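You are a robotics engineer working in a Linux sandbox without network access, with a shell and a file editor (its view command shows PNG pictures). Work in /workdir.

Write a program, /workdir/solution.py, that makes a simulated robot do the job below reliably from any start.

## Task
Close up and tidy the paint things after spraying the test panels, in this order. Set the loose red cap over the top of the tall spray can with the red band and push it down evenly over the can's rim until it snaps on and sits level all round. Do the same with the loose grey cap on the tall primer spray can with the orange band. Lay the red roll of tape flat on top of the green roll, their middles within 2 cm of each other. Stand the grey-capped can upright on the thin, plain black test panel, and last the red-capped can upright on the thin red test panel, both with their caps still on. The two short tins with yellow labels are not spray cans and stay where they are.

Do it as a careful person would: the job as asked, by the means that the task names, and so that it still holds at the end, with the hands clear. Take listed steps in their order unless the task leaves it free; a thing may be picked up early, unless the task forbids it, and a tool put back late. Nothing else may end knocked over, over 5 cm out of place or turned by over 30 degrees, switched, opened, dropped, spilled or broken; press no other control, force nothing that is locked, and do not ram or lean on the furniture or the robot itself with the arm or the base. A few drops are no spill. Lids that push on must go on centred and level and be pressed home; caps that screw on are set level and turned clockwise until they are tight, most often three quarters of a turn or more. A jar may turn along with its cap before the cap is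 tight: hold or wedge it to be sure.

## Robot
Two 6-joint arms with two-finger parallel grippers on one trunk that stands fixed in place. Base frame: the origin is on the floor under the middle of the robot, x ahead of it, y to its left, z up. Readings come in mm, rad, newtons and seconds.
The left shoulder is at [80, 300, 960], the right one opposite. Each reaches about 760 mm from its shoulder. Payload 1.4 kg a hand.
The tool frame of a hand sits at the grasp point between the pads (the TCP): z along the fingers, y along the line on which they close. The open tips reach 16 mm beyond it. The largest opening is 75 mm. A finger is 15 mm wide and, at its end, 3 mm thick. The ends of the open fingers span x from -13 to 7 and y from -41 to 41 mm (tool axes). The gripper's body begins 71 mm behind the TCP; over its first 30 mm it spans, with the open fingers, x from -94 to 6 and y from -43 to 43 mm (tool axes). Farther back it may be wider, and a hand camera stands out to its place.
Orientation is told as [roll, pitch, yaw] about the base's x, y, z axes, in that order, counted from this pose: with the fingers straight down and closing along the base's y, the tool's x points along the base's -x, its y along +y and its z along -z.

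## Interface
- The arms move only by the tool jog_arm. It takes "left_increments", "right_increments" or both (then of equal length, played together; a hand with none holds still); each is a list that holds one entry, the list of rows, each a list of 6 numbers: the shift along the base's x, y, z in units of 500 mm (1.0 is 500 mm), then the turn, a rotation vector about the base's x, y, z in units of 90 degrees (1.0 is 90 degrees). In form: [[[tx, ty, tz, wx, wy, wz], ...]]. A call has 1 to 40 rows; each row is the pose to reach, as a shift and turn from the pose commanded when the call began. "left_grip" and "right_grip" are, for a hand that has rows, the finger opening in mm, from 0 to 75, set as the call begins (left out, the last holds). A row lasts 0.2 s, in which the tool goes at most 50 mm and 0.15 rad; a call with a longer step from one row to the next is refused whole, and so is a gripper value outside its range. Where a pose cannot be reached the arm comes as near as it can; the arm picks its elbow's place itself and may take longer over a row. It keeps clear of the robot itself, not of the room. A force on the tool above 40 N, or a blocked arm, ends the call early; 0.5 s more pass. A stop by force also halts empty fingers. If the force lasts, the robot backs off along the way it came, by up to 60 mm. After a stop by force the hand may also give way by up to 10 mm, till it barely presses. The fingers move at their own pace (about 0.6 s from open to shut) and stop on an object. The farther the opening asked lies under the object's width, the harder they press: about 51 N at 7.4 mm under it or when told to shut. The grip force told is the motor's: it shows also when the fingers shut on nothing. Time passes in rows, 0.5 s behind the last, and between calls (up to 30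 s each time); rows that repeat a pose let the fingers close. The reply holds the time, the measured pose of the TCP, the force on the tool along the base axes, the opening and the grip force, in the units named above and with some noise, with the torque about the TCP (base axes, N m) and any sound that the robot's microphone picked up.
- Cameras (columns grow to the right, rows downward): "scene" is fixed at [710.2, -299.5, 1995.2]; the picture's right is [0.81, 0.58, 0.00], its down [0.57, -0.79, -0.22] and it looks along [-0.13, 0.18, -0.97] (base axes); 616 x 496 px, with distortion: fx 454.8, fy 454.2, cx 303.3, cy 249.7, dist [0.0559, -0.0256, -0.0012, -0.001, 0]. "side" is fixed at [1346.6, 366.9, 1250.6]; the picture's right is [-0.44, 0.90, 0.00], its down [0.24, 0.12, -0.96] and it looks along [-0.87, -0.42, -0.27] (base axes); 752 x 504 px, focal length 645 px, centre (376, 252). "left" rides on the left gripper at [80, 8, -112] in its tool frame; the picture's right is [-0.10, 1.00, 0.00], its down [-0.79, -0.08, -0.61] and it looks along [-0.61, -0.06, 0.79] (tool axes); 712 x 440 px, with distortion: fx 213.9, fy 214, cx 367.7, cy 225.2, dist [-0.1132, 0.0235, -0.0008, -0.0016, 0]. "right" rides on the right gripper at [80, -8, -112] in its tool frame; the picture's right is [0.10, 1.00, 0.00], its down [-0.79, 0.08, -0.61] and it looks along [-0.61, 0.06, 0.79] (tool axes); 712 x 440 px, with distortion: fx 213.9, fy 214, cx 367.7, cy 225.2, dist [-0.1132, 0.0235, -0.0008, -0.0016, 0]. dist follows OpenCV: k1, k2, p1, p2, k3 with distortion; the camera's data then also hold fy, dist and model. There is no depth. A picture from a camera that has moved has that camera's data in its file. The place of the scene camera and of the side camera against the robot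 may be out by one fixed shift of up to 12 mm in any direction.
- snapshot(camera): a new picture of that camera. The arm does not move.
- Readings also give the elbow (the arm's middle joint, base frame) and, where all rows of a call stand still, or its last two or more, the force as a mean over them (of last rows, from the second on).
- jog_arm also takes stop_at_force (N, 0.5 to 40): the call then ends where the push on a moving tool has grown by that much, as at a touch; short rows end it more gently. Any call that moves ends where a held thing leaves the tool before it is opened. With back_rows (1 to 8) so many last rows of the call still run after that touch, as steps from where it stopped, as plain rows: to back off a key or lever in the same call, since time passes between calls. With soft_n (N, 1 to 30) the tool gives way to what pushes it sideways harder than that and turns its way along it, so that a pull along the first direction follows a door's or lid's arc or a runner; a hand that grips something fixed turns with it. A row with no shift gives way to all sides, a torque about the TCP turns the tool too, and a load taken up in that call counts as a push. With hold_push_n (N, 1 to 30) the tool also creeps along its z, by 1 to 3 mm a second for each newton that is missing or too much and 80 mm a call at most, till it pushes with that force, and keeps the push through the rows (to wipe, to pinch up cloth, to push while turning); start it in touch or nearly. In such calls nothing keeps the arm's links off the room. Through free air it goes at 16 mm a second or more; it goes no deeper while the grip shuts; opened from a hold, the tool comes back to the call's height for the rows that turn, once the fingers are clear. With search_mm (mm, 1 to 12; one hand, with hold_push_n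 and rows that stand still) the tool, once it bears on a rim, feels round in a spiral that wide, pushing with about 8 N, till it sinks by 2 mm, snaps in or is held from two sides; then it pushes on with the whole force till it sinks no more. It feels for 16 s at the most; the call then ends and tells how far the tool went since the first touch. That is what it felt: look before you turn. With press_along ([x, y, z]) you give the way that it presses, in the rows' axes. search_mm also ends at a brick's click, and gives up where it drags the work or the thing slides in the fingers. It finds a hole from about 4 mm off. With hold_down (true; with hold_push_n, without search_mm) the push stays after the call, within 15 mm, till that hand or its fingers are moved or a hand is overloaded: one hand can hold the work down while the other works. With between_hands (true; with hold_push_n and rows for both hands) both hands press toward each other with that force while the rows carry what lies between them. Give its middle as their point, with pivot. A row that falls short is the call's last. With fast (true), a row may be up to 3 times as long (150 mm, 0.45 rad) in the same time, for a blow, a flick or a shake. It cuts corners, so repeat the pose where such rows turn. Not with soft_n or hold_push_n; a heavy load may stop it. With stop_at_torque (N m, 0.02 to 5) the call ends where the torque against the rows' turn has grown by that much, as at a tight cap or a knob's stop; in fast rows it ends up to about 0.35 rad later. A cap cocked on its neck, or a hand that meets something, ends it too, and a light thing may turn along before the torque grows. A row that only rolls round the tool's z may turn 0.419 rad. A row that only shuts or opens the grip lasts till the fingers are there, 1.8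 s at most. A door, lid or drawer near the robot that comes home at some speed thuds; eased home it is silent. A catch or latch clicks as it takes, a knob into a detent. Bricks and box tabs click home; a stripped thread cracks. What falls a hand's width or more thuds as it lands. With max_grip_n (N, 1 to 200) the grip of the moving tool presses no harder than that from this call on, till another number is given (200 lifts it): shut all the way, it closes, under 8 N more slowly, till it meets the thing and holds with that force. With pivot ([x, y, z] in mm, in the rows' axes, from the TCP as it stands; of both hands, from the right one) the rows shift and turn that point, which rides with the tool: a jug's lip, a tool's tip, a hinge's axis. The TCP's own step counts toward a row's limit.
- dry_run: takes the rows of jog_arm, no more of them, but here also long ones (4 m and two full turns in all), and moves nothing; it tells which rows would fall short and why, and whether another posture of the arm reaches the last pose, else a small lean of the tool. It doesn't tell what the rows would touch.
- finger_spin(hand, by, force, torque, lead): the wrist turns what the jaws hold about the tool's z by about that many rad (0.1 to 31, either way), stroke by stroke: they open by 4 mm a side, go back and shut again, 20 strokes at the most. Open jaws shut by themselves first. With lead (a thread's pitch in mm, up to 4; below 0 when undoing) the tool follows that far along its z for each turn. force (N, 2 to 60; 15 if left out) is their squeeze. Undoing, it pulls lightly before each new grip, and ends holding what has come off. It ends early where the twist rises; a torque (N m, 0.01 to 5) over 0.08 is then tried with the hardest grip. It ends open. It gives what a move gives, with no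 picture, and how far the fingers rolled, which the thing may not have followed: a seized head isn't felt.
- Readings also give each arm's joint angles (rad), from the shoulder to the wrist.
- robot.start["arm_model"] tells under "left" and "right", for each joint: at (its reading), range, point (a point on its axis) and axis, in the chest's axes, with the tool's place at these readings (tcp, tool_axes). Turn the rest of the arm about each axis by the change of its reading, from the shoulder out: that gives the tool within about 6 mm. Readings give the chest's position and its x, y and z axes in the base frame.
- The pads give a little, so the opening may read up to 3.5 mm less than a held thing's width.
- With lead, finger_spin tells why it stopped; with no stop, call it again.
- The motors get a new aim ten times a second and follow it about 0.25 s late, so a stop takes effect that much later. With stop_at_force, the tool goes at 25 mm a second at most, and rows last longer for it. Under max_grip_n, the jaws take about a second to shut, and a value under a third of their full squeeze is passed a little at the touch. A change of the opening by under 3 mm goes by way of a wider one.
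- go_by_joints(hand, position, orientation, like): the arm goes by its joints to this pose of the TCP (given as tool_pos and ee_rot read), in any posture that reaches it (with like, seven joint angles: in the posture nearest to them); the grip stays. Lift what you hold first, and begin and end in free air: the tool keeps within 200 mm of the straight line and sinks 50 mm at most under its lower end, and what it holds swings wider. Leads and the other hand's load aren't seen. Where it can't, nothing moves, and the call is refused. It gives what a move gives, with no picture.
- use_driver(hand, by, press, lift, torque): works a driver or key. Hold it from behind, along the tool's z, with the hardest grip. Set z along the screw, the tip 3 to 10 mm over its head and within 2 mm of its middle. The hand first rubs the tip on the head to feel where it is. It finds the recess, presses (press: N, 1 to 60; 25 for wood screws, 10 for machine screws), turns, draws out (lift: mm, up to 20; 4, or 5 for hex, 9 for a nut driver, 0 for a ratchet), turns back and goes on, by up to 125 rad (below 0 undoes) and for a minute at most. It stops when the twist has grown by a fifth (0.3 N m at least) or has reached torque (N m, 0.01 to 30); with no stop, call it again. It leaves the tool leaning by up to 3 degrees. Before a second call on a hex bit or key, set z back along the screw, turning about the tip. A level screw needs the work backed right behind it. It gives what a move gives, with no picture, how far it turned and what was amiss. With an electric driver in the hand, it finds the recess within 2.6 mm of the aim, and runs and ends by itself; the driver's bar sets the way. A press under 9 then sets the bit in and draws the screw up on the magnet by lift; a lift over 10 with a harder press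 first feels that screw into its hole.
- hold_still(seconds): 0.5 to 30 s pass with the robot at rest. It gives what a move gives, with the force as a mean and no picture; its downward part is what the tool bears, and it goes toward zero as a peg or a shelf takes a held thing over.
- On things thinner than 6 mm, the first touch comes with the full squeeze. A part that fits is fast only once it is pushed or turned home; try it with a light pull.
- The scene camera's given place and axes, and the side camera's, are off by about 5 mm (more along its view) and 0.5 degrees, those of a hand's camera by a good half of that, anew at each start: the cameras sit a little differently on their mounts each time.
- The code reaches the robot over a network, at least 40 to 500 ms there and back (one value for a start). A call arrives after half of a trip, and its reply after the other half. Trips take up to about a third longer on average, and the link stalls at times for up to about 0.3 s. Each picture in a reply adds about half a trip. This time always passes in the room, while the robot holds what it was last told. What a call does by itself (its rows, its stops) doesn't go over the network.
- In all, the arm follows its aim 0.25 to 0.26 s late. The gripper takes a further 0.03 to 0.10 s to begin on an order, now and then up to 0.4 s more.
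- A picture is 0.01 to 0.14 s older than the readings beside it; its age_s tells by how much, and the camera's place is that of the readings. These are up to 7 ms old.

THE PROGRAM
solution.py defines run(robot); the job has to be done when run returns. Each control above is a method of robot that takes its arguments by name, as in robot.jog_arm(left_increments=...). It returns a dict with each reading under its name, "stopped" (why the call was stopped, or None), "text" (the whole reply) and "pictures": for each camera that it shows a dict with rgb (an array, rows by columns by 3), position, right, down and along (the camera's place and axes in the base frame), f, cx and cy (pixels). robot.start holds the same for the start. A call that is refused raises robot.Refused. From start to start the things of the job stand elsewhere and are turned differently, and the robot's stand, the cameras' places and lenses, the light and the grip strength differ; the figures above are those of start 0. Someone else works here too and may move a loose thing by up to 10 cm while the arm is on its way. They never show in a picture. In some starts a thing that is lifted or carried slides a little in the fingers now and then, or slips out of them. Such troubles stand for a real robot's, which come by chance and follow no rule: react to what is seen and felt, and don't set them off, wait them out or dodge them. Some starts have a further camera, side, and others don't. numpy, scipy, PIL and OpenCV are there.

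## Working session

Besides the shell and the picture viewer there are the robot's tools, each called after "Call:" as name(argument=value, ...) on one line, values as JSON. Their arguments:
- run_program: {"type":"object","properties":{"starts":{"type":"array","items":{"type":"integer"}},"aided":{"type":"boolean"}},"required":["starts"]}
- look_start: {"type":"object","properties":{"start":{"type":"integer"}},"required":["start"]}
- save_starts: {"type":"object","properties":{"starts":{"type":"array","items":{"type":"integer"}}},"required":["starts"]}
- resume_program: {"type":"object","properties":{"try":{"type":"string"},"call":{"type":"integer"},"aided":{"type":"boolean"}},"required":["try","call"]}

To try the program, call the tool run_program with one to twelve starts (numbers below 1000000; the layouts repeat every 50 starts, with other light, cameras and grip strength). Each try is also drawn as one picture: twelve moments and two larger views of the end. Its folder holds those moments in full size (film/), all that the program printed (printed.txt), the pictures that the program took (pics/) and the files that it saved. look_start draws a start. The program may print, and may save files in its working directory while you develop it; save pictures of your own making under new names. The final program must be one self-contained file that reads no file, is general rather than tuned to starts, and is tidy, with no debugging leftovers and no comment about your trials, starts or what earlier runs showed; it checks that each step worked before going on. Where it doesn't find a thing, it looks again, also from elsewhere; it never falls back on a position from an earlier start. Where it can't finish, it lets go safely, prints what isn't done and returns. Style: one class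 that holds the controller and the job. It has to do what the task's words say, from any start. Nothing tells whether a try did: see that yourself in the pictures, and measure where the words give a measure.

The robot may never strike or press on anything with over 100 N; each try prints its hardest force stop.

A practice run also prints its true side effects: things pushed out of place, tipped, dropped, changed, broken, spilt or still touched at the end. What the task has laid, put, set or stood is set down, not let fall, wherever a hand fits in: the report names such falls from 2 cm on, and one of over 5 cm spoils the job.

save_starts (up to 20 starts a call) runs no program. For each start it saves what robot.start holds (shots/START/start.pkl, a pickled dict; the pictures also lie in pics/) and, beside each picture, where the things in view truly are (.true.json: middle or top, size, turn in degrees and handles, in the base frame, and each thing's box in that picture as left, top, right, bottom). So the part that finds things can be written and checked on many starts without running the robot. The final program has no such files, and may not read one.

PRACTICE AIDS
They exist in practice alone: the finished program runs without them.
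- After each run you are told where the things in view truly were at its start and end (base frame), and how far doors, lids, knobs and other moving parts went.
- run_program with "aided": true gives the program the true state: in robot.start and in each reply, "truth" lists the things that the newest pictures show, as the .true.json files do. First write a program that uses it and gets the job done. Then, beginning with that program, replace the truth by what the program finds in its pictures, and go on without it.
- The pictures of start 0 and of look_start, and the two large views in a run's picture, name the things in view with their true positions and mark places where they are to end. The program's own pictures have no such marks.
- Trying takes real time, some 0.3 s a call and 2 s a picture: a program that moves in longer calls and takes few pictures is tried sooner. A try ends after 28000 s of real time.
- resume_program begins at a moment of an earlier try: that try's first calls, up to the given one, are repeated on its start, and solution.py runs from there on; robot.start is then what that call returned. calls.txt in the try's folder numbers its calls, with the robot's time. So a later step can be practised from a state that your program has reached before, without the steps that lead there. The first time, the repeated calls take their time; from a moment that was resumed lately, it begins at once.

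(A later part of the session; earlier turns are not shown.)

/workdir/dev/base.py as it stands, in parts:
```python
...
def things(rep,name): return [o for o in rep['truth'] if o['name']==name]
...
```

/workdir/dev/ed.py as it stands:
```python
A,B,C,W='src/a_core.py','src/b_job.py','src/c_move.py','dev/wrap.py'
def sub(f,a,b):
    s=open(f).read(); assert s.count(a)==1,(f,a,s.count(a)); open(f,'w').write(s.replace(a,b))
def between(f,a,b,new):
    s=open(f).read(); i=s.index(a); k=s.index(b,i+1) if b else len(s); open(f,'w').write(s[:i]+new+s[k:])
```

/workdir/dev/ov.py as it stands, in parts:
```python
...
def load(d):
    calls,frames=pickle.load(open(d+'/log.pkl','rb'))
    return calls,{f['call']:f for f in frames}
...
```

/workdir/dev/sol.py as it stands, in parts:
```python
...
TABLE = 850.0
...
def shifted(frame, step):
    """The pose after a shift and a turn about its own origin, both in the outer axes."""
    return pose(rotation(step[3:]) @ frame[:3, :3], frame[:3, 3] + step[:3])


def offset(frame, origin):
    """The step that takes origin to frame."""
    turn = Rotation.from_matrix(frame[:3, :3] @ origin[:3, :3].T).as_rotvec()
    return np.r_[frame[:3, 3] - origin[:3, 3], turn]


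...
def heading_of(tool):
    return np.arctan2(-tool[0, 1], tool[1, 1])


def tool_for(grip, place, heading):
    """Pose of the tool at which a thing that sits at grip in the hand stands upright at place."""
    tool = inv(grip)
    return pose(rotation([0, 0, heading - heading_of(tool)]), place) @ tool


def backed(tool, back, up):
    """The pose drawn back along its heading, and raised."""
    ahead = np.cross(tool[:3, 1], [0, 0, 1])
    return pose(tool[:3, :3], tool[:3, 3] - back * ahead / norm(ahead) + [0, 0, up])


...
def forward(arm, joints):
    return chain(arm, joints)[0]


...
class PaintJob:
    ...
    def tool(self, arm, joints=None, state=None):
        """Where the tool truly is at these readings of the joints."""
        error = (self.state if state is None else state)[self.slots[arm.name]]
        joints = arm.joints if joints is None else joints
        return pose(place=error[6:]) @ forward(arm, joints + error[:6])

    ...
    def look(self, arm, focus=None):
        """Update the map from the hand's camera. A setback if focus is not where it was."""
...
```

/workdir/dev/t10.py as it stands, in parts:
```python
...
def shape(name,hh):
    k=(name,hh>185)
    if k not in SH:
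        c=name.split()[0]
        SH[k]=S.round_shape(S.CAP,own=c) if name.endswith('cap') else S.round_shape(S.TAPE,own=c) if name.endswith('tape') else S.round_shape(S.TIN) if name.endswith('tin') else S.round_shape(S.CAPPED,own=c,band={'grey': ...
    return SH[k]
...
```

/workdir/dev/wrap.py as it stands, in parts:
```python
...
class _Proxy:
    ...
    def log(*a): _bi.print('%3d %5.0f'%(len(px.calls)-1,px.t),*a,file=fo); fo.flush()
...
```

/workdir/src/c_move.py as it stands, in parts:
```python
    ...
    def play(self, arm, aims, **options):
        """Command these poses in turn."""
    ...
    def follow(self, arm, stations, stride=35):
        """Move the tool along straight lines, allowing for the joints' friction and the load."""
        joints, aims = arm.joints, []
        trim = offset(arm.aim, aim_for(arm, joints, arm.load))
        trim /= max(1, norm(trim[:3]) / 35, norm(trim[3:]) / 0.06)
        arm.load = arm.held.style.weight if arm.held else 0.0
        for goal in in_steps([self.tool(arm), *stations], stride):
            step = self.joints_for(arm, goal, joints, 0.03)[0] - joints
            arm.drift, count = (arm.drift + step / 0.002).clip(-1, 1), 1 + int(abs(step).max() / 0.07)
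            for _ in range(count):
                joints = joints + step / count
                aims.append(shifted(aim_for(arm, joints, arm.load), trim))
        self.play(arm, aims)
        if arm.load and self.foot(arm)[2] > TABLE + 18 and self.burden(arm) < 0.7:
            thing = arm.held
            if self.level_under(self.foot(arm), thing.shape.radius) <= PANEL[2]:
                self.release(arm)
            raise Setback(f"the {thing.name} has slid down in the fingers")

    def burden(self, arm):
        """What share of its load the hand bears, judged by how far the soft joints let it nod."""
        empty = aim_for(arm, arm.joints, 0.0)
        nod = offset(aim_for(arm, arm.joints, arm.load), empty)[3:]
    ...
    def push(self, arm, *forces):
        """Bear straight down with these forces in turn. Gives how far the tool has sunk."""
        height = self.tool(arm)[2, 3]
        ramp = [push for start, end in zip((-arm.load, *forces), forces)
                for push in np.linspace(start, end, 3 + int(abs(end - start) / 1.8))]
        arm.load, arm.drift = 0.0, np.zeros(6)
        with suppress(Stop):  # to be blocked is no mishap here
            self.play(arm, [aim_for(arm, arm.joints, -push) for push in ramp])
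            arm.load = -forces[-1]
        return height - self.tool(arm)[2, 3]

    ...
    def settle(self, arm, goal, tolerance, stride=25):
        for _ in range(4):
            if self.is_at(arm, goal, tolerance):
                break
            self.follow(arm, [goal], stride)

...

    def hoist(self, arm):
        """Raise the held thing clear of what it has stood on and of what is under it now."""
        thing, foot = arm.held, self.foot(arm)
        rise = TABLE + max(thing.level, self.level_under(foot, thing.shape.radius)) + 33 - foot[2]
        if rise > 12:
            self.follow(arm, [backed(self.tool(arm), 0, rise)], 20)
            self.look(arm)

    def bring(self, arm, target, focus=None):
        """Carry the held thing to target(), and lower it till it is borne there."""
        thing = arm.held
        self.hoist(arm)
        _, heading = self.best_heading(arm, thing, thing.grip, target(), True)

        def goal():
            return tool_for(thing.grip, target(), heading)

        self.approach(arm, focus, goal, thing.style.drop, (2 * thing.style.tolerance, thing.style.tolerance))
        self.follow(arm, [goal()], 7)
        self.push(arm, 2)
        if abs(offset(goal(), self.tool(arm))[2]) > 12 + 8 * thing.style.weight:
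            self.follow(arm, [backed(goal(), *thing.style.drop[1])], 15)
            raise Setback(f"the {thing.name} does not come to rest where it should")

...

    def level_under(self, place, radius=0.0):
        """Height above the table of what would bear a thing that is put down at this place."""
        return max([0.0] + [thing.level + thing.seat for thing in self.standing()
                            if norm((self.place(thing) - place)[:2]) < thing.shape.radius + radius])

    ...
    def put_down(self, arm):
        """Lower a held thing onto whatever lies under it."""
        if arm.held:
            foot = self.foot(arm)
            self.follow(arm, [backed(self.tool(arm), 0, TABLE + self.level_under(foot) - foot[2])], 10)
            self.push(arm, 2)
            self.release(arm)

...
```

```bash
cd /workdir && cat > /tmp/exp1.py <<'E'
import numpy as np
from scipy.spatial.transform import Rotation as Ro
def run(robot):
    base=np.array([[3.325,1.506,29.118,0.034,-0.073,0],[6.65,3.012,58.237,0.068,-0.146,-0.001],[6.074,2.747,66.613,0.068,-0.146,-0.001],[5.352,2.414,76.6,0.068,-0.146,-0.001],[4.739,2.132,84.955,0.068,-0.146,-0.001],[4.458,2.002,88.459,0.068,-0.146,-0.001]])
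    p0=np.array(robot.start['right_tool_pos']); R0=Ro.from_euler('xyz',robot.start['right_ee_rot'])
    cur=np.zeros(6)
    def go(tag,rows):
        nonlocal cur
        rows=np.array(rows,float)
        r=robot.jog_arm(right_increments=[((rows-cur)/np.repeat([500,np.pi/2],3)).tolist()])
        cur=rows[-1]
        m=np.r_[np.array(r['right_tool_pos'])-p0,(Ro.from_euler('xyz',r['right_ee_rot'])*R0.inv()).as_rotvec()]
        e=cur-m
        print(tag,'moved',m.round(3),'lag %.1f %.3f'%(np.linalg.norm(e[:3]),np.linalg.norm(e[3:])),r['right_joint angles'],r['right_wrist_force'],r['stopped'])
        return r['stopped']
    lean=np.array([0.9,0.4,8.5,0.0093,-0.02,0])
    top=base[-1]
    if go('relaxed',list(base)+[top,top-1.5*lean]): return
    for k in (1.0,0.75,0.5,0.25,0,-0.25,-0.5,-1):
        if go('k%.2f'%k,[top-k*lean]*2): return
    for z in (10,20,30,60):
        if go('z%d'%z,[top+lean+[0,0,z,0,0,0]]*2): return
E
cp /tmp/exp1.py solution.py
```

```text
(no output)
```

Call:
resume_program(try="025_start28", call=119)

```text
start 28: the program ran to its end; ended at 287 s after 1 calls; force stops 0; side effects: spray paint is still touched; picture: runs/026_start28/film.png
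truly, at the start (base frame, mm): spray can middle [626.0, 13.0, 939.0], turned 143.0 degrees; spray can middle [571.0, -92.0, 939.0], turned 74.0 degrees; insulating tape middle [521.0, -518.0, 859.0], turned 21.0 degrees; insulating tape middle [511.0, -291.0, 859.0], turned 73.0 degrees; paint test panel middle [653.0, -415.0, 852.0], turned 41.0 degrees; paint test panel middle [549.0, 303.0, 852.0], turned 10.0 degrees; small wax polish tin middle [620.0, -220.0, 886.0], turned -90.0 degrees; small wax polish tin middle [620.0, 200.0, 886.0], turned -90.0 degrees; lid middle [620.0, -220.0, 948.0], turned -90.0 degrees; lid middle [620.0, 200.0, 948.0], turned -90.0 degrees; calibration tile middle [720.0, 390.0, 854.0], turned -88.0 degrees; read button middle [735.0, 492.0, 919.0], slid to -0.0 (shut 0.0, open 3.0); gloss meter middle [735.0, 520.0, 883.0], turned -90.0 degrees; orange polishing pad middle [826.0, -346.0, 969.0], turned -90.0 degrees; yellow backing plate middle [826.0, -346.0, 985.0], turned to 0.0 degrees (shut 0.0, open 360.0)
truly, at the end (base frame, mm): spray can middle [626.0, 13.0, 939.0], turned 143.0 degrees; spray can middle [559.0, -97.0, 942.0], turned 74.0 degrees; insulating tape middle [506.0, -291.0, 878.0], turned 47.0 degrees; insulating tape middle [511.0, -291.0, 859.0], turned 73.0 degrees; paint test panel middle [653.0, -415.0, 852.0], turned 41.0 degrees; paint test panel middle [549.0, 303.0, 852.0], turned 10.0 degrees; lid middle [566.0, -94.0, 1025.0], turned -77.0 degrees; small wax polish tin middle [620.0, -220.0, 886.0], turned -90.0 degrees; lid middle [626.0, 13.0, 1023.0], turned -107.0 degrees; small wax polish tin middle [620.0, 200.0, 886.0], turned -90.0 degrees; orange polishing pad middle [826.0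, -346.0, 969.0], turned -90.0 degrees; yellow backing plate middle [826.0, -346.0, 985.0], turned to 0.0 degrees (shut 0.0, open 360.0); rotary polisher middle [829.0, -339.0, 1076.0], turned -121.0 degrees; battery pack middle [824.0, -345.0, 1172.0], turned -121.0 degrees
truly, parts that move: read button slides from 0 (shut) to 3 (open) mm: -0 at the start, -0 to -0 on the way, -0 at the end; yellow backing plate turns from 0 (shut) to 360 (open) degrees: 0 at the start, 0 to 0 on the way, 0 at the end; clear button slides from 0 (shut) to 3 (open) mm: -0 at the start, -0 to -0 on the way, -0 at the end; emergency stop slides from 0 (shut) to 6 (open) mm: 0 at the start, 0 to 0 on the way, 0 at the end
relaxed moved [-6.3e+00 -2.9e+00  3.3e+00 -3.5e-02  8.3e-02 -1.0e-03] lag 73.1 0.218 [0.435, 0.218, 0.0, 2.094, -0.513, 1.62, 0.037] [-0.5, -0.9, -2.0] stopped in row 8 (right hand): the arm was blocked; the commanded pose is now the measured one
```

```bash
cd /workdir && python - <<'E'
s=open('/tmp/exp1.py').read()
s=s[:s.index("    lean=np")]+'''    np.set_printoptions(suppress=True,linewidth=200)
    full=base[1]
    for k in (0.2,0.4,0.6,0.8,1.0):
        if go('k%.2f'%k,[full*k]): return
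    for z in (5,10,15,20,25,30,35,40,50,60):
        if go('z%d'%z,[full+[-0.07*z,-0.03*z,z,0,0,0]]): return
'''
open('solution.py','w').write(s)
E
```

```text
(no output)
```

Call:
resume_program(try="025_start28", call=119)

```text
start 28: the program ran to its end; ended at 287 s after 2 calls; force stops 0; side effects: spray paint is still touched; picture: runs/027_start28/film.png
truly, at the start (base frame, mm): spray can middle [626.0, 13.0, 939.0], turned 143.0 degrees; spray can middle [571.0, -92.0, 939.0], turned 74.0 degrees; insulating tape middle [521.0, -518.0, 859.0], turned 21.0 degrees; insulating tape middle [511.0, -291.0, 859.0], turned 73.0 degrees; paint test panel middle [653.0, -415.0, 852.0], turned 41.0 degrees; paint test panel middle [549.0, 303.0, 852.0], turned 10.0 degrees; small wax polish tin middle [620.0, -220.0, 886.0], turned -90.0 degrees; small wax polish tin middle [620.0, 200.0, 886.0], turned -90.0 degrees; lid middle [620.0, -220.0, 948.0], turned -90.0 degrees; lid middle [620.0, 200.0, 948.0], turned -90.0 degrees; calibration tile middle [720.0, 390.0, 854.0], turned -88.0 degrees; read button middle [735.0, 492.0, 919.0], slid to -0.0 (shut 0.0, open 3.0); gloss meter middle [735.0, 520.0, 883.0], turned -90.0 degrees; orange polishing pad middle [826.0, -346.0, 969.0], turned -90.0 degrees; yellow backing plate middle [826.0, -346.0, 985.0], turned to 0.0 degrees (shut 0.0, open 360.0)
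truly, at the end (base frame, mm): spray can middle [626.0, 13.0, 939.0], turned 143.0 degrees; spray can middle [570.0, -93.0, 939.0], turned 74.0 degrees; insulating tape middle [506.0, -291.0, 878.0], turned 47.0 degrees; insulating tape middle [511.0, -291.0, 859.0], turned 73.0 degrees; paint test panel middle [653.0, -415.0, 852.0], turned 41.0 degrees; paint test panel middle [549.0, 303.0, 852.0], turned 10.0 degrees; lid middle [570.0, -93.0, 1023.0], turned -77.0 degrees; small wax polish tin middle [620.0, -220.0, 886.0], turned -90.0 degrees; lid middle [626.0, 13.0, 1023.0], turned -107.0 degrees; small wax polish tin middle [620.0, 200.0, 886.0], turned -90.0 degrees; orange polishing pad middle [826.0, -346.0, 969.0], turned -90.0 degrees; yellow backing plate middle [826.0, -346.0, 985.0], turned to 0.0 degrees (shut 0.0, open 360.0); rotary polisher middle [829.0, -339.0, 1076.0], turned -121.0 degrees; battery pack middle [824.0, -345.0, 1172.0], turned -121.0 degrees
truly, parts that move: read button slides from 0 (shut) to 3 (open) mm: -0 at the start, -0 to -0 on the way, -0 at the end; yellow backing plate turns from 0 (shut) to 360 (open) degrees: 0 at the start, 0 to 0 on the way, 0 at the end
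k0.20 moved [ 0.6   -0.5    1.1   -0.    -0.002  0.001] lag 10.6 0.030 [0.433, 0.264, 0.0, 2.143, -0.7, 1.62, 0.033] [0.1, -0.6, 1.4] None
k0.40 moved [ 0.4   -0.3    0.8   -0.001 -0.     0.   ] lag 22.7 0.065 [0.435, 0.264, 0.0, 2.143, -0.698, 1.62, 0.033] [0.2, 0.6, -0.7] stopped in row 1 (right hand): the arm was blocked; the commanded pose is now the measured one
```

```bash
cd /workdir && python - <<'E'
s=open('/tmp/exp1.py').read()
s=s[:s.index("    lean=np")]+'''    np.set_printoptions(suppress=True,linewidth=200)
    full=base[1]
    for k in np.arange(1,13)/12:
        if go('k%.2f'%k,[full*k]): return
    for z in range(5,61,5):
        if go('z%d'%z,[full+[-0.07*z,-0.03*z,z,0,0,0]]): return
'''
s=s.replace(",r['right_joint angles'],r['right_wrist_force']",",r['right_wrist_force'][2]")
open('solution.py','w').write(s)
E
```

```text
(no output)
```

Call:
resume_program(try="025_start28", call=119)

```text
start 28: the program ran to its end; ended at 290 s after 5 calls; force stops 0; side effects: spray paint is still touched; picture: runs/028_start28/film.png
truly, at the start (base frame, mm): spray can middle [626.0, 13.0, 939.0], turned 143.0 degrees; spray can middle [571.0, -92.0, 939.0], turned 74.0 degrees; insulating tape middle [521.0, -518.0, 859.0], turned 21.0 degrees; insulating tape middle [511.0, -291.0, 859.0], turned 73.0 degrees; paint test panel middle [653.0, -415.0, 852.0], turned 41.0 degrees; paint test panel middle [549.0, 303.0, 852.0], turned 10.0 degrees; small wax polish tin middle [620.0, -220.0, 886.0], turned -90.0 degrees; small wax polish tin middle [620.0, 200.0, 886.0], turned -90.0 degrees; lid middle [620.0, -220.0, 948.0], turned -90.0 degrees; lid middle [620.0, 200.0, 948.0], turned -90.0 degrees; calibration tile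 middle [720.0, 390.0, 854.0], turned -88.0 degrees; read button middle [735.0, 492.0, 919.0], slid to -0.0 (shut 0.0, open 3.0); gloss meter middle [735.0, 520.0, 883.0], turned -90.0 degrees; orange polishing pad middle [826.0, -346.0, 969.0], turned -90.0 degrees; yellow backing plate middle [826.0, -346.0, 985.0], turned to 0.0 degrees (shut 0.0, open 360.0)
truly, at the end (base frame, mm): spray can middle [626.0, 13.0, 939.0], turned 143.0 degrees; spray can middle [570.0, -93.0, 939.0], turned 74.0 degrees; insulating tape middle [506.0, -291.0, 878.0], turned 47.0 degrees; insulating tape middle [511.0, -291.0, 859.0], turned 73.0 degrees; paint test panel middle [653.0, -415.0, 852.0], turned 41.0 degrees; paint test panel middle [549.0, 303.0, 852.0], turned 10.0 degrees; lid middle [570.0, -93.0, 1023.0], turned -77.0 degrees; small wax polish tin middle [620.0, -220.0, 886.0], turned -90.0 degrees; lid middle [626.0, 13.0, 1023.0], turned -107.0 degrees; small wax polish tin middle [620.0, 200.0, 886.0], turned -90.0 degrees; orange polishing pad middle [826.0, -346.0, 969.0], turned -90.0 degrees; yellow backing plate middle [826.0, -346.0, 985.0], turned to 0.0 degrees (shut 0.0, open 360.0); rotary polisher middle [829.0, -339.0, 1076.0], turned -121.0 degrees; battery pack middle [824.0, -345.0, 1172.0], turned -121.0 degrees
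truly, parts that move: read button slides from 0 (shut) to 3 (open) mm: -0 at the start, -0 to -0 on the way, -0 at the end; yellow backing plate turns from 0 (shut) to 360 (open) degrees: 0 at the start, 0 to 0 on the way, 0 at the end
k0.08 moved [ 0.2    0.3    0.8   -0.    -0.     0.002] lag 4.1 0.014 -2.0 None
k0.17 moved [ 0.3   -0.5    1.1   -0.    -0.002 -0.001] lag 8.7 0.025 -2.5 None
k0.25 moved [ 0.3   -0.1    1.6   -0.001 -0.002  0.   ] lag 13.1 0.039 -2.5 None
k0.33 moved [ 0.8   -0.5    2.1   -0.001 -0.002  0.002] lag 17.4 0.052 -3.8 None
k0.42 moved [ 0.3   -0.5    0.9   -0.001 -0.001  0.   ] lag 23.6 0.066 0.0 stopped in row 1 (right hand): the arm was blocked; the commanded pose is now the measured one
```

```bash
cd /workdir && grep -n "JAWS 0" runs/025_start72/log.txt runs/025_start29/log.txt runs/022_start22/log.txt | cut -c1-120; python - <<'E'
import pickle,numpy as np
from numpy.linalg import norm
np.set_printoptions(precision=3,suppress=True,linewidth=200)
R=pickle.load(open('dev/blk.pkl','rb'))
for x in R:
    if x['d']=='025_start28' and (x['i'] in(70,71,72,118,119) or 120<=x['i']<=230): print(x['i'],x['n'],'BLK' if x['s'] else '   ','e',x['e'][:3].round(0),'%.3f'%norm(x['e'][3:]),'c',x['c'][:3].round(0),'%.3f'%norm(x['c'][3:]),'mv',x['mv'][:3].round(0),'%.3f'%norm(x['mv'][3:]),x['F'][2])
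E
grep -h "HELD grey" runs/025_start28/log.txt | awk '$1>140' | sed 's/.*tilt/tilt/' | head -30 | tr '\n' ' '
```

```text
runs/025_start72/log.txt:67: 20    77 JAWS 0 64.1 [666.3 205.6 949.4]
runs/025_start72/log.txt:148: 48   145 JAWS 0 64.0 [ 672.  -215.1  951.9]
runs/025_start72/log.txt:228: 75   207 JAWS 0 60.6 [ 512.8 -375.4  869.8]
runs/025_start72/log.txt:313:100   261 JAWS 0 65.2 [559.8 -96.1 946.8]
runs/025_start72/log.txt:413:144   375 JAWS 0 65.0 [638.2  54.  944.5]
runs/025_start29/log.txt:55: 15    65 JAWS 0 64.1 [670.9 152.6 951.3]
runs/025_start29/log.txt:151: 49   136 JAWS 0 64.9 [ 670.5 -267.7  950.8]
runs/025_start29/log.txt:222: 77   192 JAWS 0 60.8 [ 579.6 -517.1  867.5]
runs/025_start29/log.txt:300:102   239 JAWS 0 65.5 [ 714.3 -164.8  944.2]
runs/025_start29/log.txt:354:120   272 JAWS 0 65.0 [ 714.7 -165.2  943.1]
runs/025_start29/log.txt:453:162   377 JAWS 0 65.4 [687.3 -20.4 945.3]
runs/022_start22/log.txt:56: 15    65 JAWS 0 63.8 [666.9 202.2 951. ]
runs/022_start22/log.txt:141: 46   130 JAWS 0 64.2 [ 668.6 -219.1  951.1]
runs/022_start22/log.txt:230: 77   190 JAWS 0 60.6 [ 508.5 -378.5  869. ]
runs/022_start22/log.txt:315:103   240 JAWS 0 65.1 [555.  -98.5 943.3]
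runs/022_start22/log.txt:391:132   301 JAWS 0 65.3 [636.   51.8 944.6]
70 4     e [ -4.  -2. -20.] 0.065 c [ -6.  -2. -14.] 0.062 mv [-0.  0. -2.] 0.006 2.0
71 24     e [-1. -1. -1.] 0.004 c [ 4.  2. 20.] 0.065 mv [1. 1. 1.] 0.004 -1.1
72 4 BLK e [ 4.  2. 25.] 0.075 c [ 5.  3. 25.] 0.079 mv [ 0. -0. -0.] 0.002 -0.1
118 6     e [ 1.  2. -5.] 0.014 c [32. 13.  3.] 0.013 mv [30. 13.  1.] 0.010 2.1
119 4     e [ 0.  2. -4.] 0.012 c [0. 0. 0.] 0.000 mv [ 0. -0. -0.] 0.003 0.8
120 6 BLK e [11.  8. 80.] 0.237 c [ 4.  2. 88.] 0.161 mv [-6. -4.  4.] 0.086 -1.9
125 5 BLK e [ 6.  2. 37.] 0.089 c [-2. -1. 36.] 0.009 mv [-9. -3. -1.] 0.080 -1.3
130 5 BLK e [ 6.  3. 35.] 0.086 c [-2. -1. 34.] 0.009 mv [-8. -4. -1.] 0.077 -1.5
135 4     e [ 6.  3. 30.] 0.084 c [-2. -1. 31.] 0.008 mv [-8. -4.  1.] 0.075 -6.6
137 4 BLK e [19.  7. 59.] 0.191 c [-4. -2. 24.] 0.021 mv [-16.  -6.  -5.] 0.128 -2.5
142 4     e [ 1.  1. 19.] 0.039 c [-2. -1. 23.] 0.008 mv [-3. -2.  4.] 0.031 -7.3
144 6     e [-3. -1. 16.] 0.035 c [-4. -2. 57.] 0.000 mv [ 0. -0. 60.] 0.005 -3.7
146 6     e [-1. -3. 14.] 0.045 c [ 14. -63.  -1.] 0.168 mv [ 13. -61.   1.] 0.157 -2.5
148 6 BLK e [ 9. -4. 42.] 0.141 c [ 13. -61.   5.] 0.165 mv [  3. -60. -22.] 0.125 -2.2
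153 4     e [-1.  0. 15.] 0.027 c [-2. -0. 24.] 0.008 mv [-1. -1.  9.] 0.019 -6.9
155 5 BLK e [ 7. -3. 38.] 0.120 c [ 12. -47.  10.] 0.142 mv [  3. -44. -13.] 0.084 -1.7
160 4     e [-1.  0. 16.] 0.031 c [-3. -0. 27.] 0.008 mv [-2. -0. 11.] 0.023 -7.4
162 5 BLK e [ 7. -4. 27.] 0.097 c [ 17. -47.   1.] 0.165 mv [  9. -43. -10.] 0.110 -1.1
167 4     e [ 2.  0. 22.] 0.055 c [-3.  0. 29.] 0.008 mv [-5.  0.  7.] 0.047 -7.8
169 8 BLK e [12. -4. 42.] 0.146 c [ 23. -47.  -2.] 0.214 mv [ 12. -42. -22.] 0.136 -1.8
174 4 BLK e [ 9. -1. 38.] 0.111 c [-2.  0. 28.] 0.008 mv [-11.   1. -10.] 0.103 -2.8
179 6 BLK e [10. -5. 31.] 0.108 c [ 20. -25.  19.] 0.206 mv [ 10. -21. -12.] 0.101 -2.0
184 4 BLK e [ 7. -1. 32.] 0.077 c [-2.  0. 29.] 0.008 mv [-9.  1. -3.] 0.069 -0.2
189 4     e [ 6. -1. 26.] 0.072 c [-2.  0. 27.] 0.008 mv [-8.  1.  0.] 0.064 -6.5
191 6 BLK e [16. -5. 43.] 0.165 c [ 23. -17.  19.] 0.208 mv [ 14. -12.   2.] 0.116 -2.0
196 4     e [ 1.  0. 20.] 0.041 c [-2.  0. 28.] 0.008 mv [-3.  0.  8.] 0.033 -7.3
198 6 BLK e [10. -5. 37.] 0.127 c [ 19. -11.  15.] 0.171 mv [10. -6. -2.] 0.086 -1.9
203 4 BLK e [ 8. -1. 33.] 0.088 c [-2.  0. 25.] 0.008 mv [-10.   1.  -7.] 0.079 -2.6
204 4     e [ 5. -1. 26.] 0.067 c [-2.  0. 28.] 0.008 mv [-7.  2.  2.] 0.059 -6.9
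206 5     e [ 1. -1. 24.] 0.060 c [-4.  1. 44.] 0.003 mv [ 0.  0. 46.] 0.005 -8.5
208 5     e [-1. -0. 17.] 0.047 c [-3.  1. 39.] 0.016 mv [-1.  0. 46.] 0.003 -7.0
210 6 BLK e [10.  2. 43.] 0.153 c [-6. 58. -8.] 0.159 mv [-17.  56. -34.] 0.117 -3.0
211 14     e [-20.   2. -54.] 0.180 c [  5.  -0. -81.] 0.009 mv [ 25.  -3. -27.] 0.172 4.7
212 6     e [-4.  2.  6.] 0.019 c [-27.  20.  70.] 0.111 mv [-43.  20.  10.] 0.109 -2.4
214 6     e [-3.  2. 11.] 0.029 c [-37.  20.  39.] 0.062 mv [-38.  20.  34.] 0.068 -5.0
216 6     e [-4.  2. 10.] 0.028 c [-36.  20.  30.] 0.052 mv [-35.  20.  30.] 0.055 -9.0
218 6     e [-5.  2.  7.] 0.022 c [-40.  22.  23.] 0.077 mv [-39.  22.  26.] 0.073 -6.9
tilt [23.5  8.9] err (array([-18.8,  -4.9,   0.8]), 25) tilt [24.8  9.4] err (array([-17.3,  -4.3,   2. ]), 27) tilt [24.9  9.2] err (array([-17.7,  -4.3,   1.2]), 27) tilt [21.   6.4] err (array([-19.1,  -7.2,   1.3]), 22) tilt [21.2  4.3] err (array([-21.8,  -7. ,   0.4]), 21) tilt [21.8  4.6] err (array([-20.1,  -5.7,   1.8]), 22) tilt [21.5  2.9] err (array([-21.3,  -6.1,  -0.6]), 22) tilt [22.4  3.1] err (array([-20.9,  -5.2,   1.4]), 23) tilt [19.   1.4] err (array([-23.6,  -5.6,  -1.3]), 19) tilt [21.3  1.3] err (array([-22.4,  -5. ,   2.2]), 21) tilt [16.2 -0.8] err (array([-24.7,  -6.1,  -1. ]), 16) tilt [21.6 -1.2] err (array([-24. ,  -5.3,  -0.5]), 21) tilt [16.4 -2.1] err (array([-24.9,  -5.9,  -0.2]), 16) tilt [20.1 -2.7] err (array([-25.4,  -5.6,  -0. ]), 20) tilt [23.2 -3.4] err (array([-24.3,  -5.5,   2.7]), 24) tilt [17.4 -3.1] err (array([-26. ,  -6.2,  -0.2]), 17) tilt [19.  -3.5] err (array([-25.1,  -6.3,   3. ]), 19) tilt [14.7 -2.9] err (array([-26.7,  -4.5,  -0.3]), 14) tilt [21.7 -4.4] err (array([-24.4,  -4.4,   2.1]), 22) tilt [21.6 -4.4] err (array([-24.5,  -5.1,   0.8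]), 22) tilt [21.8 -4.4] err (array([-23.8,  -4.2,   0.1]), 22) tilt [18.9 -1.2] err (array([-24.3,  -2.4,   2.1]), 18) tilt [19.3  0.5] err (array([-22.5,  -2. ,   1.9]), 19) tilt [20.7  1.8] err (array([-20.4,  -0.9,   1.9]), 20) tilt [22.5  3.4] err (array([-19.3,   0.4,   2.1]), 22) 
```

```bash
cd /workdir && python - <<'E'
s=open('/tmp/exp1.py').read()
s=s[:s.index("    lean=np")]+'''    np.set_printoptions(suppress=True,linewidth=200)
    full=base[1]
    up=lambda z:full+[-0.07*z,-0.03*z,z,0,0,0]
    if go('lift',[full/2,full]+[up(z) for z in (12,26,40,54,64,70)]): return
    if go('hold',[up(70)]*4): return
    for z in (72,75,60,50,40,30,20,10,0,-10,-20):
        if go('z%d'%z,[up(z)]): return
'''
s=s.replace(",r['right_joint angles'],r['right_wrist_force']",",r['right_wrist_force'][2]")
open('solution.py','w').write(s)
E
```

```text
(no output)
```

Call:
resume_program(try="025_start28", call=119)

```text
start 28: the program ran to its end; ended at 287 s after 1 calls; force stops 0; side effects: spray paint is still touched; picture: runs/029_start28/film.png
truly, at the start (base frame, mm): spray can middle [626.0, 13.0, 939.0], turned 143.0 degrees; spray can middle [571.0, -92.0, 939.0], turned 74.0 degrees; insulating tape middle [521.0, -518.0, 859.0], turned 21.0 degrees; insulating tape middle [511.0, -291.0, 859.0], turned 73.0 degrees; paint test panel middle [653.0, -415.0, 852.0], turned 41.0 degrees; paint test panel middle [549.0, 303.0, 852.0], turned 10.0 degrees; small wax polish tin middle [620.0, -220.0, 886.0], turned -90.0 degrees; small wax polish tin middle [620.0, 200.0, 886.0], turned -90.0 degrees; lid middle [620.0, -220.0, 948.0], turned -90.0 degrees; lid middle [620.0, 200.0, 948.0], turned -90.0 degrees; calibration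 tile middle [720.0, 390.0, 854.0], turned -88.0 degrees; read button middle [735.0, 492.0, 919.0], slid to -0.0 (shut 0.0, open 3.0); gloss meter middle [735.0, 520.0, 883.0], turned -90.0 degrees; orange polishing pad middle [826.0, -346.0, 969.0], turned -90.0 degrees; yellow backing plate middle [826.0, -346.0, 985.0], turned to 0.0 degrees (shut 0.0, open 360.0)
truly, at the end (base frame, mm): spray can middle [626.0, 13.0, 939.0], turned 143.0 degrees; spray can middle [558.0, -97.0, 976.0], turned 74.0 degrees; insulating tape middle [506.0, -291.0, 878.0], turned 47.0 degrees; insulating tape middle [511.0, -291.0, 859.0], turned 73.0 degrees; paint test panel middle [653.0, -415.0, 852.0], turned 41.0 degrees; paint test panel middle [549.0, 303.0, 852.0], turned 10.0 degrees; lid middle [567.0, -94.0, 1059.0], turned -77.0 degrees; lid middle [626.0, 13.0, 1023.0], turned -107.0 degrees; small wax polish tin middle [620.0, -220.0, 886.0], turned -90.0 degrees; small wax polish tin middle [620.0, 200.0, 886.0], turned -90.0 degrees; yellow backing plate middle [826.0, -346.0, 985.0], turned to 0.0 degrees (shut 0.0, open 360.0); orange polishing pad middle [826.0, -346.0, 969.0], turned -90.0 degrees; rotary polisher middle [829.0, -339.0, 1076.0], turned -121.0 degrees; battery pack middle [824.0, -345.0, 1172.0], turned -121.0 degrees
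truly, parts that move: read button slides from 0 (shut) to 3 (open) mm: -0 at the start, -0 to -0 on the way, -0 at the end; yellow backing plate turns from 0 (shut) to 360 (open) degrees: 0 at the start, 0 to 0 on the way, 0 at the end
lift moved [-6.5   -3.7   37.9   -0.042  0.096 -0.   ] lag 90.8 0.266 -2.3 stopped in row 8 (right hand): the arm was blocked; the commanded pose is now the measured one
```

```bash
cd /workdir && python - <<'E'
import pickle,numpy as np,re,glob
from numpy.linalg import norm
np.set_printoptions(precision=1,suppress=True,linewidth=200)
R=pickle.load(open('dev/blk.pkl','rb'))
idx={(x['d'],x['i']):x for x in R}
out=[]
for d in sorted(glob.glob('runs/02[125]*')):
    calls=None
    for l in open(d+'/log.txt'):
        m=re.match(r'\s*(\d+)\s+\d+ JAWS 0 ([\d.]+) \[(.*)\]',l)
        if m:
            i=int(m[1]); p=np.array(m[3].split(),float)
            if 64.7<float(m[2])<66 and abs(p[2]-944)<5 and (d[5:],i+1) in idx:
                calls=calls or pickle.load(open(d+'/log.pkl','rb'))[0]
                x=idx[d[5:],i+1]; rd=np.array(calls[i][2][x['h']+'_tool_pos'])
                if x['c'][2]>60: out.append((rd[2]-p[2],d[5:],i,x['h'],rd-p,bool(x['s']),norm(x['e'][:3]),norm(x['e'][3:])))
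for o in sorted(out,key=lambda o:-o[0])[:14]+sorted(out,key=lambda o:-o[0])[-3:]: print(*o[1:6],'%.0f %.3f'%o[6:])
print([o[1:6] for o in out if o[5]],len(out))
E
```

```text
025_start28 119 right [-4.6 17.3 52.3] True 82 0.237
022_start22 132 left [-3.  -5.9 20.4] True 83 0.221
025_start72 144 left [-6.6 -9.4 20.1] False 64 0.167
021_start16 102 right [ 4.  12.4 19.8] False 62 0.162
025_start34 149 left [-5.9  2.7 18.5] False 57 0.149
025_start37 139 left [-2.8 -2.3 17.2] False 57 0.148
021_start7 139 left [  4.  -11.1  16.5] False 65 0.162
022_start24 130 left [ 2.6 -2.7 14.3] False 57 0.153
022_start29 134 left [ -7.  -11.2  13.8] False 67 0.152
025_start29 162 left [ -6.4 -10.5  13.3] True 91 0.225
022_start26 126 left [ 4.6 -1.9 12. ] False 52 0.146
021_start20 131 left [ 4.  -3.3 11.5] False 64 0.157
021_start12 156 left [ 0.2 -4.7 11. ] False 53 0.145
025_start35 143 left [-5.2 -2.5 11. ] False 58 0.154
021_start14 128 left [  1.8   1.2 -16.6] False 59 0.153
025_start36 159 right [  9.4  -1.  -16.8] False 53 0.141
021_start17 143 left [  3.5   0.5 -22.4] False 63 0.156
[('022_start22', 132, 'left', array([-3. , -5.9, 20.4]), True), ('025_start28', 119, 'right', array([-4.6, 17.3, 52.3]), True), ('025_start29', 162, 'left', array([ -6.4, -10.5,  13.3]), True)] 68
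```

```bash
cd /workdir && cat > solution.py <<'E'
import numpy as np
from scipy.spatial.transform import Rotation as Ro
def run(robot):
    np.set_printoptions(suppress=True,linewidth=200)
    full=np.array([6.65,3.012,58.237,0.068,-0.146,-0.001]); U=np.array([0,0,1.,0,0,0])
    p0=np.array(robot.start['right_tool_pos']); R0=Ro.from_euler('xyz',robot.start['right_ee_rot'])
    st={'t':robot.start['t']}
    def show(tag,r):
        m=np.r_[np.array(r['right_tool_pos'])-p0,(Ro.from_euler('xyz',r['right_ee_rot'])*R0.inv()).as_rotvec()]
        print(tag,'%.1f'%(r['t']-st['t']),m[:3].round(0),m[3:].round(3),[l for l in r['text'].split('\n') if not l.startswith(('left','right','chest','t:','stops so'))]); st['t']=r['t']; return m
    def go(tag,rows,**k):
        try: r=robot.jog_arm(right_increments=[(np.array(rows,float)/np.repeat([500,np.pi/2],3)).tolist()],**k)
        except robot.Refused as e: print(tag,'refused',e); return 0
        show(tag,r)
        if r['stopped']: show('  held',robot.hold_still(seconds=1.5))
        return 1 if r['stopped'] else 0
    s=go('soft lift',[full/2,full]+[full+U*z for z in (12,26,40,54,64,70)],soft_n=30)
    for tag,k in (('plain',{}),('soft',dict(soft_n=30)),('force',dict(stop_at_force=40)),('fast',dict(fast=True)),('torque',dict(stop_at_torque=5))):
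        s=go(tag,[full*s/2,full*s,full*s+U*3,full*s+U*5],**k)
    s=go('moving end',[full*s/2,full*s,full*s,full*s-U*20,full*s+U*10])
    s=go('repeat',[full*s/2]+[full*s]*5)
    s=go('one',[full*s/2,full*s,full*s,full*s-U*10])
E
```

```text
(no output)
```

Call:
resume_program(try="025_start28", call=119)

```text
start 28: the program ran to its end; ended at 330 s after 18 calls; force stops 0; side effects: spray paint is still touched; picture: runs/030_start28/film.png
truly, at the start (base frame, mm): spray can middle [626.0, 13.0, 939.0], turned 143.0 degrees; spray can middle [571.0, -92.0, 939.0], turned 74.0 degrees; insulating tape middle [521.0, -518.0, 859.0], turned 21.0 degrees; insulating tape middle [511.0, -291.0, 859.0], turned 73.0 degrees; paint test panel middle [653.0, -415.0, 852.0], turned 41.0 degrees; paint test panel middle [549.0, 303.0, 852.0], turned 10.0 degrees; small wax polish tin middle [620.0, -220.0, 886.0], turned -90.0 degrees; small wax polish tin middle [620.0, 200.0, 886.0], turned -90.0 degrees; lid middle [620.0, -220.0, 948.0], turned -90.0 degrees; lid middle [620.0, 200.0, 948.0], turned -90.0 degrees; calibration tile middle [720.0, 390.0, 854.0], turned -88.0 degrees; read button middle [735.0, 492.0, 919.0], slid to -0.0 (shut 0.0, open 3.0); gloss meter middle [735.0, 520.0, 883.0], turned -90.0 degrees; orange polishing pad middle [826.0, -346.0, 969.0], turned -90.0 degrees; yellow backing plate middle [826.0, -346.0, 985.0], turned to 0.0 degrees (shut 0.0, open 360.0)
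truly, at the end (base frame, mm): spray can middle [626.0, 13.0, 939.0], turned 143.0 degrees; spray can middle [599.0, -82.0, 1006.0], turned 70.0 degrees; insulating tape middle [506.0, -291.0, 878.0], turned 47.0 degrees; insulating tape middle [511.0, -291.0, 859.0], turned 73.0 degrees; paint test panel middle [653.0, -415.0, 852.0], turned 41.0 degrees; paint test panel middle [549.0, 303.0, 852.0], turned 10.0 degrees; lid middle [606.0, -79.0, 1089.0], turned -81.0 degrees; lid middle [626.0, 13.0, 1023.0], turned -107.0 degrees; small wax polish tin middle [620.0, -220.0, 886.0], turned -90.0 degrees; small wax polish tin middle [620.0, 200.0, 886.0], turned -90.0 degrees; yellow backing plate middle [826.0, -346.0, 985.0], turned to 0.0 degrees (shut 0.0, open 360.0); orange polishing pad middle [826.0, -346.0, 969.0], turned -90.0 degrees; rotary polisher middle [829.0, -339.0, 1076.0], turned -121.0 degrees; battery pack middle [824.0, -345.0, 1172.0], turned -121.0 degrees
truly, parts that move: read button slides from 0 (shut) to 3 (open) mm: -0 at the start, -0 to -0 on the way, -0 at the end; yellow backing plate turns from 0 (shut) to 360 (open) degrees: 0 at the start, 0 to 0 on the way, 0 at the end
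soft lift 3.1 [-2. -2. 36.] [-0.044  0.097 -0.   ] ['stopped in row 8 (right hand): the arm was blocked; the commanded pose is now the measured one']
  held 2.5 [-2. -2. 35.] [-0.045  0.098 -0.   ] []
plain 2.3 [ 2. -1. 40.] [-0.046  0.098 -0.   ] ['stopped in row 4 (right hand): the arm was blocked; the commanded pose is now the measured one']
  held 2.5 [ 2. -1. 40.] [-0.046  0.1   -0.   ] []
soft 2.3 [ 6.  0. 44.] [-0.047  0.097  0.001] ['stopped in row 4 (right hand): the arm was blocked; the commanded pose is now the measured one']
  held 2.4 [ 6.  0. 44.] [-0.047  0.099 -0.001] []
force 4.2 [10.  2. 47.] [-0.05   0.099 -0.001] ['stopped in row 4 (right hand): the arm was blocked; the commanded pose is now the measured one']
  held 2.6 [10.  2. 46.] [-0.05   0.099 -0.001] []
fast 2.3 [15.  3. 50.] [-0.051  0.098 -0.001] ['stopped in row 4 (right hand): the arm was blocked; the commanded pose is now the measured one']
  held 2.4 [15.  3. 50.] [-0.051  0.1   -0.002] []
torque 2.3 [19.  5. 54.] [-0.054  0.099 -0.003] ['stopped in row 4 (right hand): the arm was blocked; the commanded pose is now the measured one']
  held 2.5 [19.  4. 54.] [-0.054  0.099 -0.003] []
moving end 2.5 [25.  6. 66.] [-0.052  0.093 -0.003] ['stopped in row 5 (right hand): the arm was blocked; the commanded pose is now the measured one']
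  held 2.5 [25.  6. 66.] [-0.052  0.093 -0.003] []
repeat 2.6 [29.  7. 68.] [-0.052  0.093 -0.003] ['stopped in row 6 (right hand): the arm was blocked; the commanded pose is now the measured one']
  held 2.5 [29.  7. 67.] [-0.053  0.095 -0.004] []
one 2.4 [34.  9. 70.] [-0.047  0.075 -0.003] ['stopped in row 4 (right hand): the arm was blocked; the commanded pose is now the measured one']
  held 2.5 [34.  9. 70.] [-0.048  0.077 -0.003] []
```

```bash
cd /workdir && cp -r src src_v4 && cat > /tmp/e.py <<'E'
from ed import *
sub(C,'''        trim /= max(1, norm(trim[:3]) / 35, norm(trim[3:]) / 0.06)
''','''        trim /= max(1, norm(trim[:3]) / 45, norm(trim[3:]) / 0.13)
''')
sub(C,'''        self.play(arm, aims)
        if arm.load and self.foot''','''        try:
            self.play(arm, aims)
        except Stop as stop:
            miss = offset(forward(arm, joints), forward(arm, arm.joints))
            if not arm.load or "blocked" not in str(stop) or norm(miss[:2]) > 25:
                raise
            # The robot has taken the load's lag for a block. Its command is now the pose that was
            # reached, from which the hand has sagged; the next move's trim allows for that.
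            arm.aim, arm.load = shifted(forward(arm, joints), trim), 0.0
        if arm.load and self.foot''')
between(C,'    def hoist(self, arm):','    def bring(','''    def hoist(self, arm):
        """Raise the held thing clear of what it has stood on and of what is under it now."""
        thing, foot = arm.held, self.foot(arm)
        height = max(thing.level, self.level_under(foot, thing.shape.radius)) + 33
        if foot[2] < TABLE + height - 12:
            self.settle(arm, self.upright(arm, height), 8, 20)
            self.look(arm)

''')
sub(C,'''    def level_under(self''','''    def upright(self, arm, height):
        """The tool's pose that has the held thing upright, this high over the table where it is."""
        place = np.r_[self.foot(arm)[:2], TABLE + height]
        return tool_for(arm.held.grip, place, heading_of(self.tool(arm)))

    def level_under(self''')
sub(C,'''            foot = self.foot(arm)
            self.follow(arm, [backed(self.tool(arm), 0, TABLE + self.level_under(foot) - foot[2])], 10)
''','''            with suppress(Stop):
                self.follow(arm, [self.upright(arm, self.level_under(self.foot(arm)))], 10)
''')
E
PYTHONPATH=dev python /tmp/e.py && sed -n '/def hoist/,/def bring/p' src/c_move.py && cat > dev/h_res.py <<'E'

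def _HOOK(j,px,log):
    for c in('red','grey'):
        del j.things[c+' cap']; t=j.things[c+' can']; t.shape,t.seat=t.capped,t.capped.height
E
./build.sh; cat dev/sol.py dev/wrap.py dev/h_res.py > solution.py; dev/lg.sh 025_start28 96 112 "PLAN|JAWS|move|SAY"
```

```text
    def hoist(self, arm):
        """Raise the held thing clear of what it has stood on and of what is under it now."""
        thing, foot = arm.held, self.foot(arm)
        height = max(thing.level, self.level_under(foot, thing.shape.radius)) + 33
        if foot[2] < TABLE + height - 12:
            self.settle(arm, self.upright(arm, height), 8, 20)
            self.look(arm)

    def bring(self, arm, target, focus=None):
 98 244 move r 1 [ 491.5 -294.6 928. ] miss [-1.7 0.7 2.7] [-0.3 -0.4 0.1] 
100 248 move r 1 [ 491.1 -294.5 911.1] miss [ 2.7 -0.3 1.8] [ 0.2 -0.2 0.2] 
101 250 move r 1 [ 491.1 -294.5 911.1] miss [-1. 0.4 -3.3] [-0.1 0.1 0.2] 
102 251 move r 1 [ 491.1 -294.5 911.1] miss [-0.8 -1.2 -1. ] [-0. 0.3 0.1] 
104 256 move r 1 [ 490.8 -295.6 893.3] miss [0.8 0.4 4.2] [-0. -0.4 0. ] 
107 261 JAWS 75 74.8 [ 484.5 -294.2 895.6]
108 264 move r 2 [ 469.5 -294.4 950.6] miss [ 2.3 0.1 -1.5] [ 0.1 -0.1 0. ] 
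109 264 PLAN grey can 25.8 right pitch 18 heading 22 cpu 0.2
110 272 move r 1 [ 395.7 -163. 984. ] miss [ 1.4 -0.7 3.3] [-0.2 -0.4 -0.3] 
```

Call:
resume_program(try="025_start28", call=108, aided=true)

```text
start 28: the program ran to its end; ended at 2138 s after 306 calls; force stops 0; side effects: none; picture: runs/031_start28/film.png
truly, at the start (base frame, mm): spray can middle [626.0, 13.0, 939.0], turned 143.0 degrees; spray can middle [571.0, -92.0, 939.0], turned 74.0 degrees; insulating tape middle [521.0, -518.0, 859.0], turned 21.0 degrees; insulating tape middle [511.0, -291.0, 859.0], turned 73.0 degrees; paint test panel middle [653.0, -415.0, 852.0], turned 41.0 degrees; paint test panel middle [549.0, 303.0, 852.0], turned 10.0 degrees; small wax polish tin middle [620.0, -220.0, 886.0], turned -90.0 degrees; small wax polish tin middle [620.0, 200.0, 886.0], turned -90.0 degrees; lid middle [620.0, -220.0, 948.0], turned -90.0 degrees; lid middle [620.0, 200.0, 948.0], turned -90.0 degrees; calibration tile middle [720.0, 390.0, 854.0], turned -88.0 degrees; read button middle [735.0, 492.0, 919.0], slid to -0.0 (shut 0.0, open 3.0); gloss meter middle [735.0, 520.0, 883.0], turned -90.0 degrees; orange polishing pad middle [826.0, -346.0, 969.0], turned -90.0 degrees; yellow backing plate middle [826.0, -346.0, 985.0], turned to 0.0 degrees (shut 0.0, open 360.0)
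truly, at the end (base frame, mm): spray can middle [626.0, 13.0, 939.0], turned 143.0 degrees; spray can middle [569.0, -93.0, 939.0], turned 74.0 degrees; insulating tape middle [506.0, -291.0, 878.0], turned 47.0 degrees; insulating tape middle [511.0, -291.0, 859.0], turned 73.0 degrees; paint test panel middle [653.0, -415.0, 852.0], turned 41.0 degrees; paint test panel middle [549.0, 303.0, 852.0], turned 10.0 degrees; lid middle [570.0, -93.0, 1023.0], turned -77.0 degrees; small wax polish tin middle [620.0, -220.0, 886.0], turned -90.0 degrees; small wax polish tin middle [620.0, 200.0, 886.0], turned -90.0 degrees; lid middle [626.0, 13.0, 1023.0], turned -107.0 degrees; calibration tile middle [720.0, 390.0, 854.0], turned -88.0 degrees
truly, parts that move: read button slides from 0 (shut) to 3 (open) mm: -0 at the start, -0 to -0 on the way, -0 at the end; yellow backing plate turns from 0 (shut) to 360 (open) degrees: 0 at the start, 0 to 0 on the way, 0 at the end; clear button slides from 0 (shut) to 3 (open) mm: -0 at the start, -0 to -0 on the way, -0 at the end; emergency stop slides from 0 (shut) to 6 (open) mm: 0 at the start, 0 to 0 on the way, 0 at the end
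355 Setback: the green tape cannot be found.
462 Setback: the green tape cannot be found.
587 Setback: the green tape cannot be found.
714 Setback: the green tape cannot be found.
861 Setback: the green tape cannot be found.
1001 Setback: the green tape cannot be found.
1142 Setback: the green tape cannot be found.
1281 Setback: the green tape cannot be found.
1423 Setback: the green tape cannot be found.
1571 Setback: the green tape cannot be found.
1693 Setback: the green tape cannot be found.
1826 Setback: the green tape cannot be found.
1961 Setback: the green tape cannot be found.
2103 Setback: the green tape cannot be found.
2138 Not done: the red tape is not on the green tape.
2138 Not done: the grey can is not on the black panel.
2138 Not done: the red can is not on the red panel.
```

```bash
cd /workdir && grep -E "FIND|REGISTER|SAY" runs/031_start28/log.txt | head -34 | cut -c1-150; ls runs/031_start28/pics | head
```

```text
  6   273 FIND green tape False 0.40 [  0.   0. 850.] None cpu 1.0
  6   273 FIND red tape True 0.56 [ 497.6 -311.2  850. ] [-13.4 -20.2] cpu 0.9
  6   273 FIND red panel True 0.61 [542.8 294.6 850. ] [-6.2 -8.4] cpu 5.1
  6   273 FIND black panel True 0.52 [ 647.7 -428.2  850. ] [ -5.3 -13.2] cpu 5.6
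  6   273 REGISTER [ 0.4 -0.3  0.4  1.2  0.1 -2.3] [ 0.1  1.8  0.9  6.7 -0.7 -0.5] cpu 13.6
  6   273 FIND green tape False 0.40 [  0.   0. 850.] None cpu 3.9
  6   273 FIND red tape False 0.40 [ 492.1 -306.7  850. ] [-18.9 -15.7] cpu 4.2
  6   273 FIND red panel True 1.68 [543.2 297.9 850. ] [-5.8 -5.1] cpu 6.2
  6   273 FIND black panel True 1.42 [ 638.8 -424.3  850. ] [-14.2  -9.3] cpu 6.2
  6   273 FIND red can True 0.86 [615.4   8.8 850. ] [-10.6  -4.2] cpu 4.0
  6   273 FIND grey can True 0.91 [556.5 -95.8 850. ] [-12.5  -2.8] cpu 4.3
  6   273 FIND red cap's tin True 0.90 [610.3 195.3 850. ] [-9.7 -4.7] cpu 1.5
  6   273 FIND grey cap's tin True 0.65 [ 604.4 -224.2  850. ] [-15.6  -4.2] cpu 1.5
  6   273 FIND green tape False 0.20 [  0.   0. 850.] None cpu 4.8
  6   273 FIND red tape False 0.20 [ 487.3 -302.2  850. ] [-23.7 -11.2] cpu 8.6
 12   316 FIND green tape False 0.40 [  0.   0. 850.] None cpu 3.5
 12   316 FIND red tape False 0.40 [ 483.8 -303.1  850. ] [-27.2 -12.1] cpu 3.7
 12   316 FIND green tape False 0.20 [  0.   0. 850.] None cpu 4.0
 12   316 FIND red tape True 0.25 [ 484. -303.  850.] [-27. -12.] cpu 8.8
 18   355 FIND green tape False 0.40 [  0.   0. 850.] None cpu 3.4
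 18   355 FIND green tape False 0.20 [  0.   0. 850.] None cpu 3.3
 18   355 SAY Setback: the green tape cannot be found.
 22   369 FIND green tape False 0.40 [  0.   0. 850.] None cpu 3.5
 22   369 FIND green tape False 0.20 [  0.   0. 850.] None cpu 3.5
 28   392 FIND green tape False 0.40 [  0.   0. 850.] None cpu 0.8
 28   392 FIND red tape True 0.57 [ 497.7 -311.2  850. ] [-13.3 -20.2] cpu 0.8
 28   392 FIND red panel True 0.61 [542.9 294.5 850. ] [-6.1 -8.5] cpu 5.5
 28   392 FIND black panel True 0.52 [ 647.7 -428.2  850. ] [ -5.3 -13.2] cpu 6.0
 28   392 REGISTER [ 0.7 -0.2  0.7  1.   0.6 -3.8] [ 0.1  2.1  0.9  6.7 -0.8 -0.8] cpu 14.4
 28   392 FIND green tape False 0.40 [  0.   0. 850.] None cpu 4.6
 28   392 FIND red tape True 0.69 [ 490.5 -303.9  850. ] [-20.5 -12.9] cpu 1.2
 28   392 FIND red panel True 1.62 [542.5 301.3 850. ] [-6.5 -1.7] cpu 5.9
 28   392 FIND black panel True 0.84 [ 637.2 -422.1  850. ] [-15.8  -7.1] cpu 6.1
 28   392 FIND red can True 0.77 [615.9  11.8 850. ] [-10.1  -1.2] cpu 3.4
140_scene.json
140_scene.png
141_left.json
141_left.png
142_right.json
142_right.png
147_scene.json
147_scene.png
148_left.json
148_left.png
```

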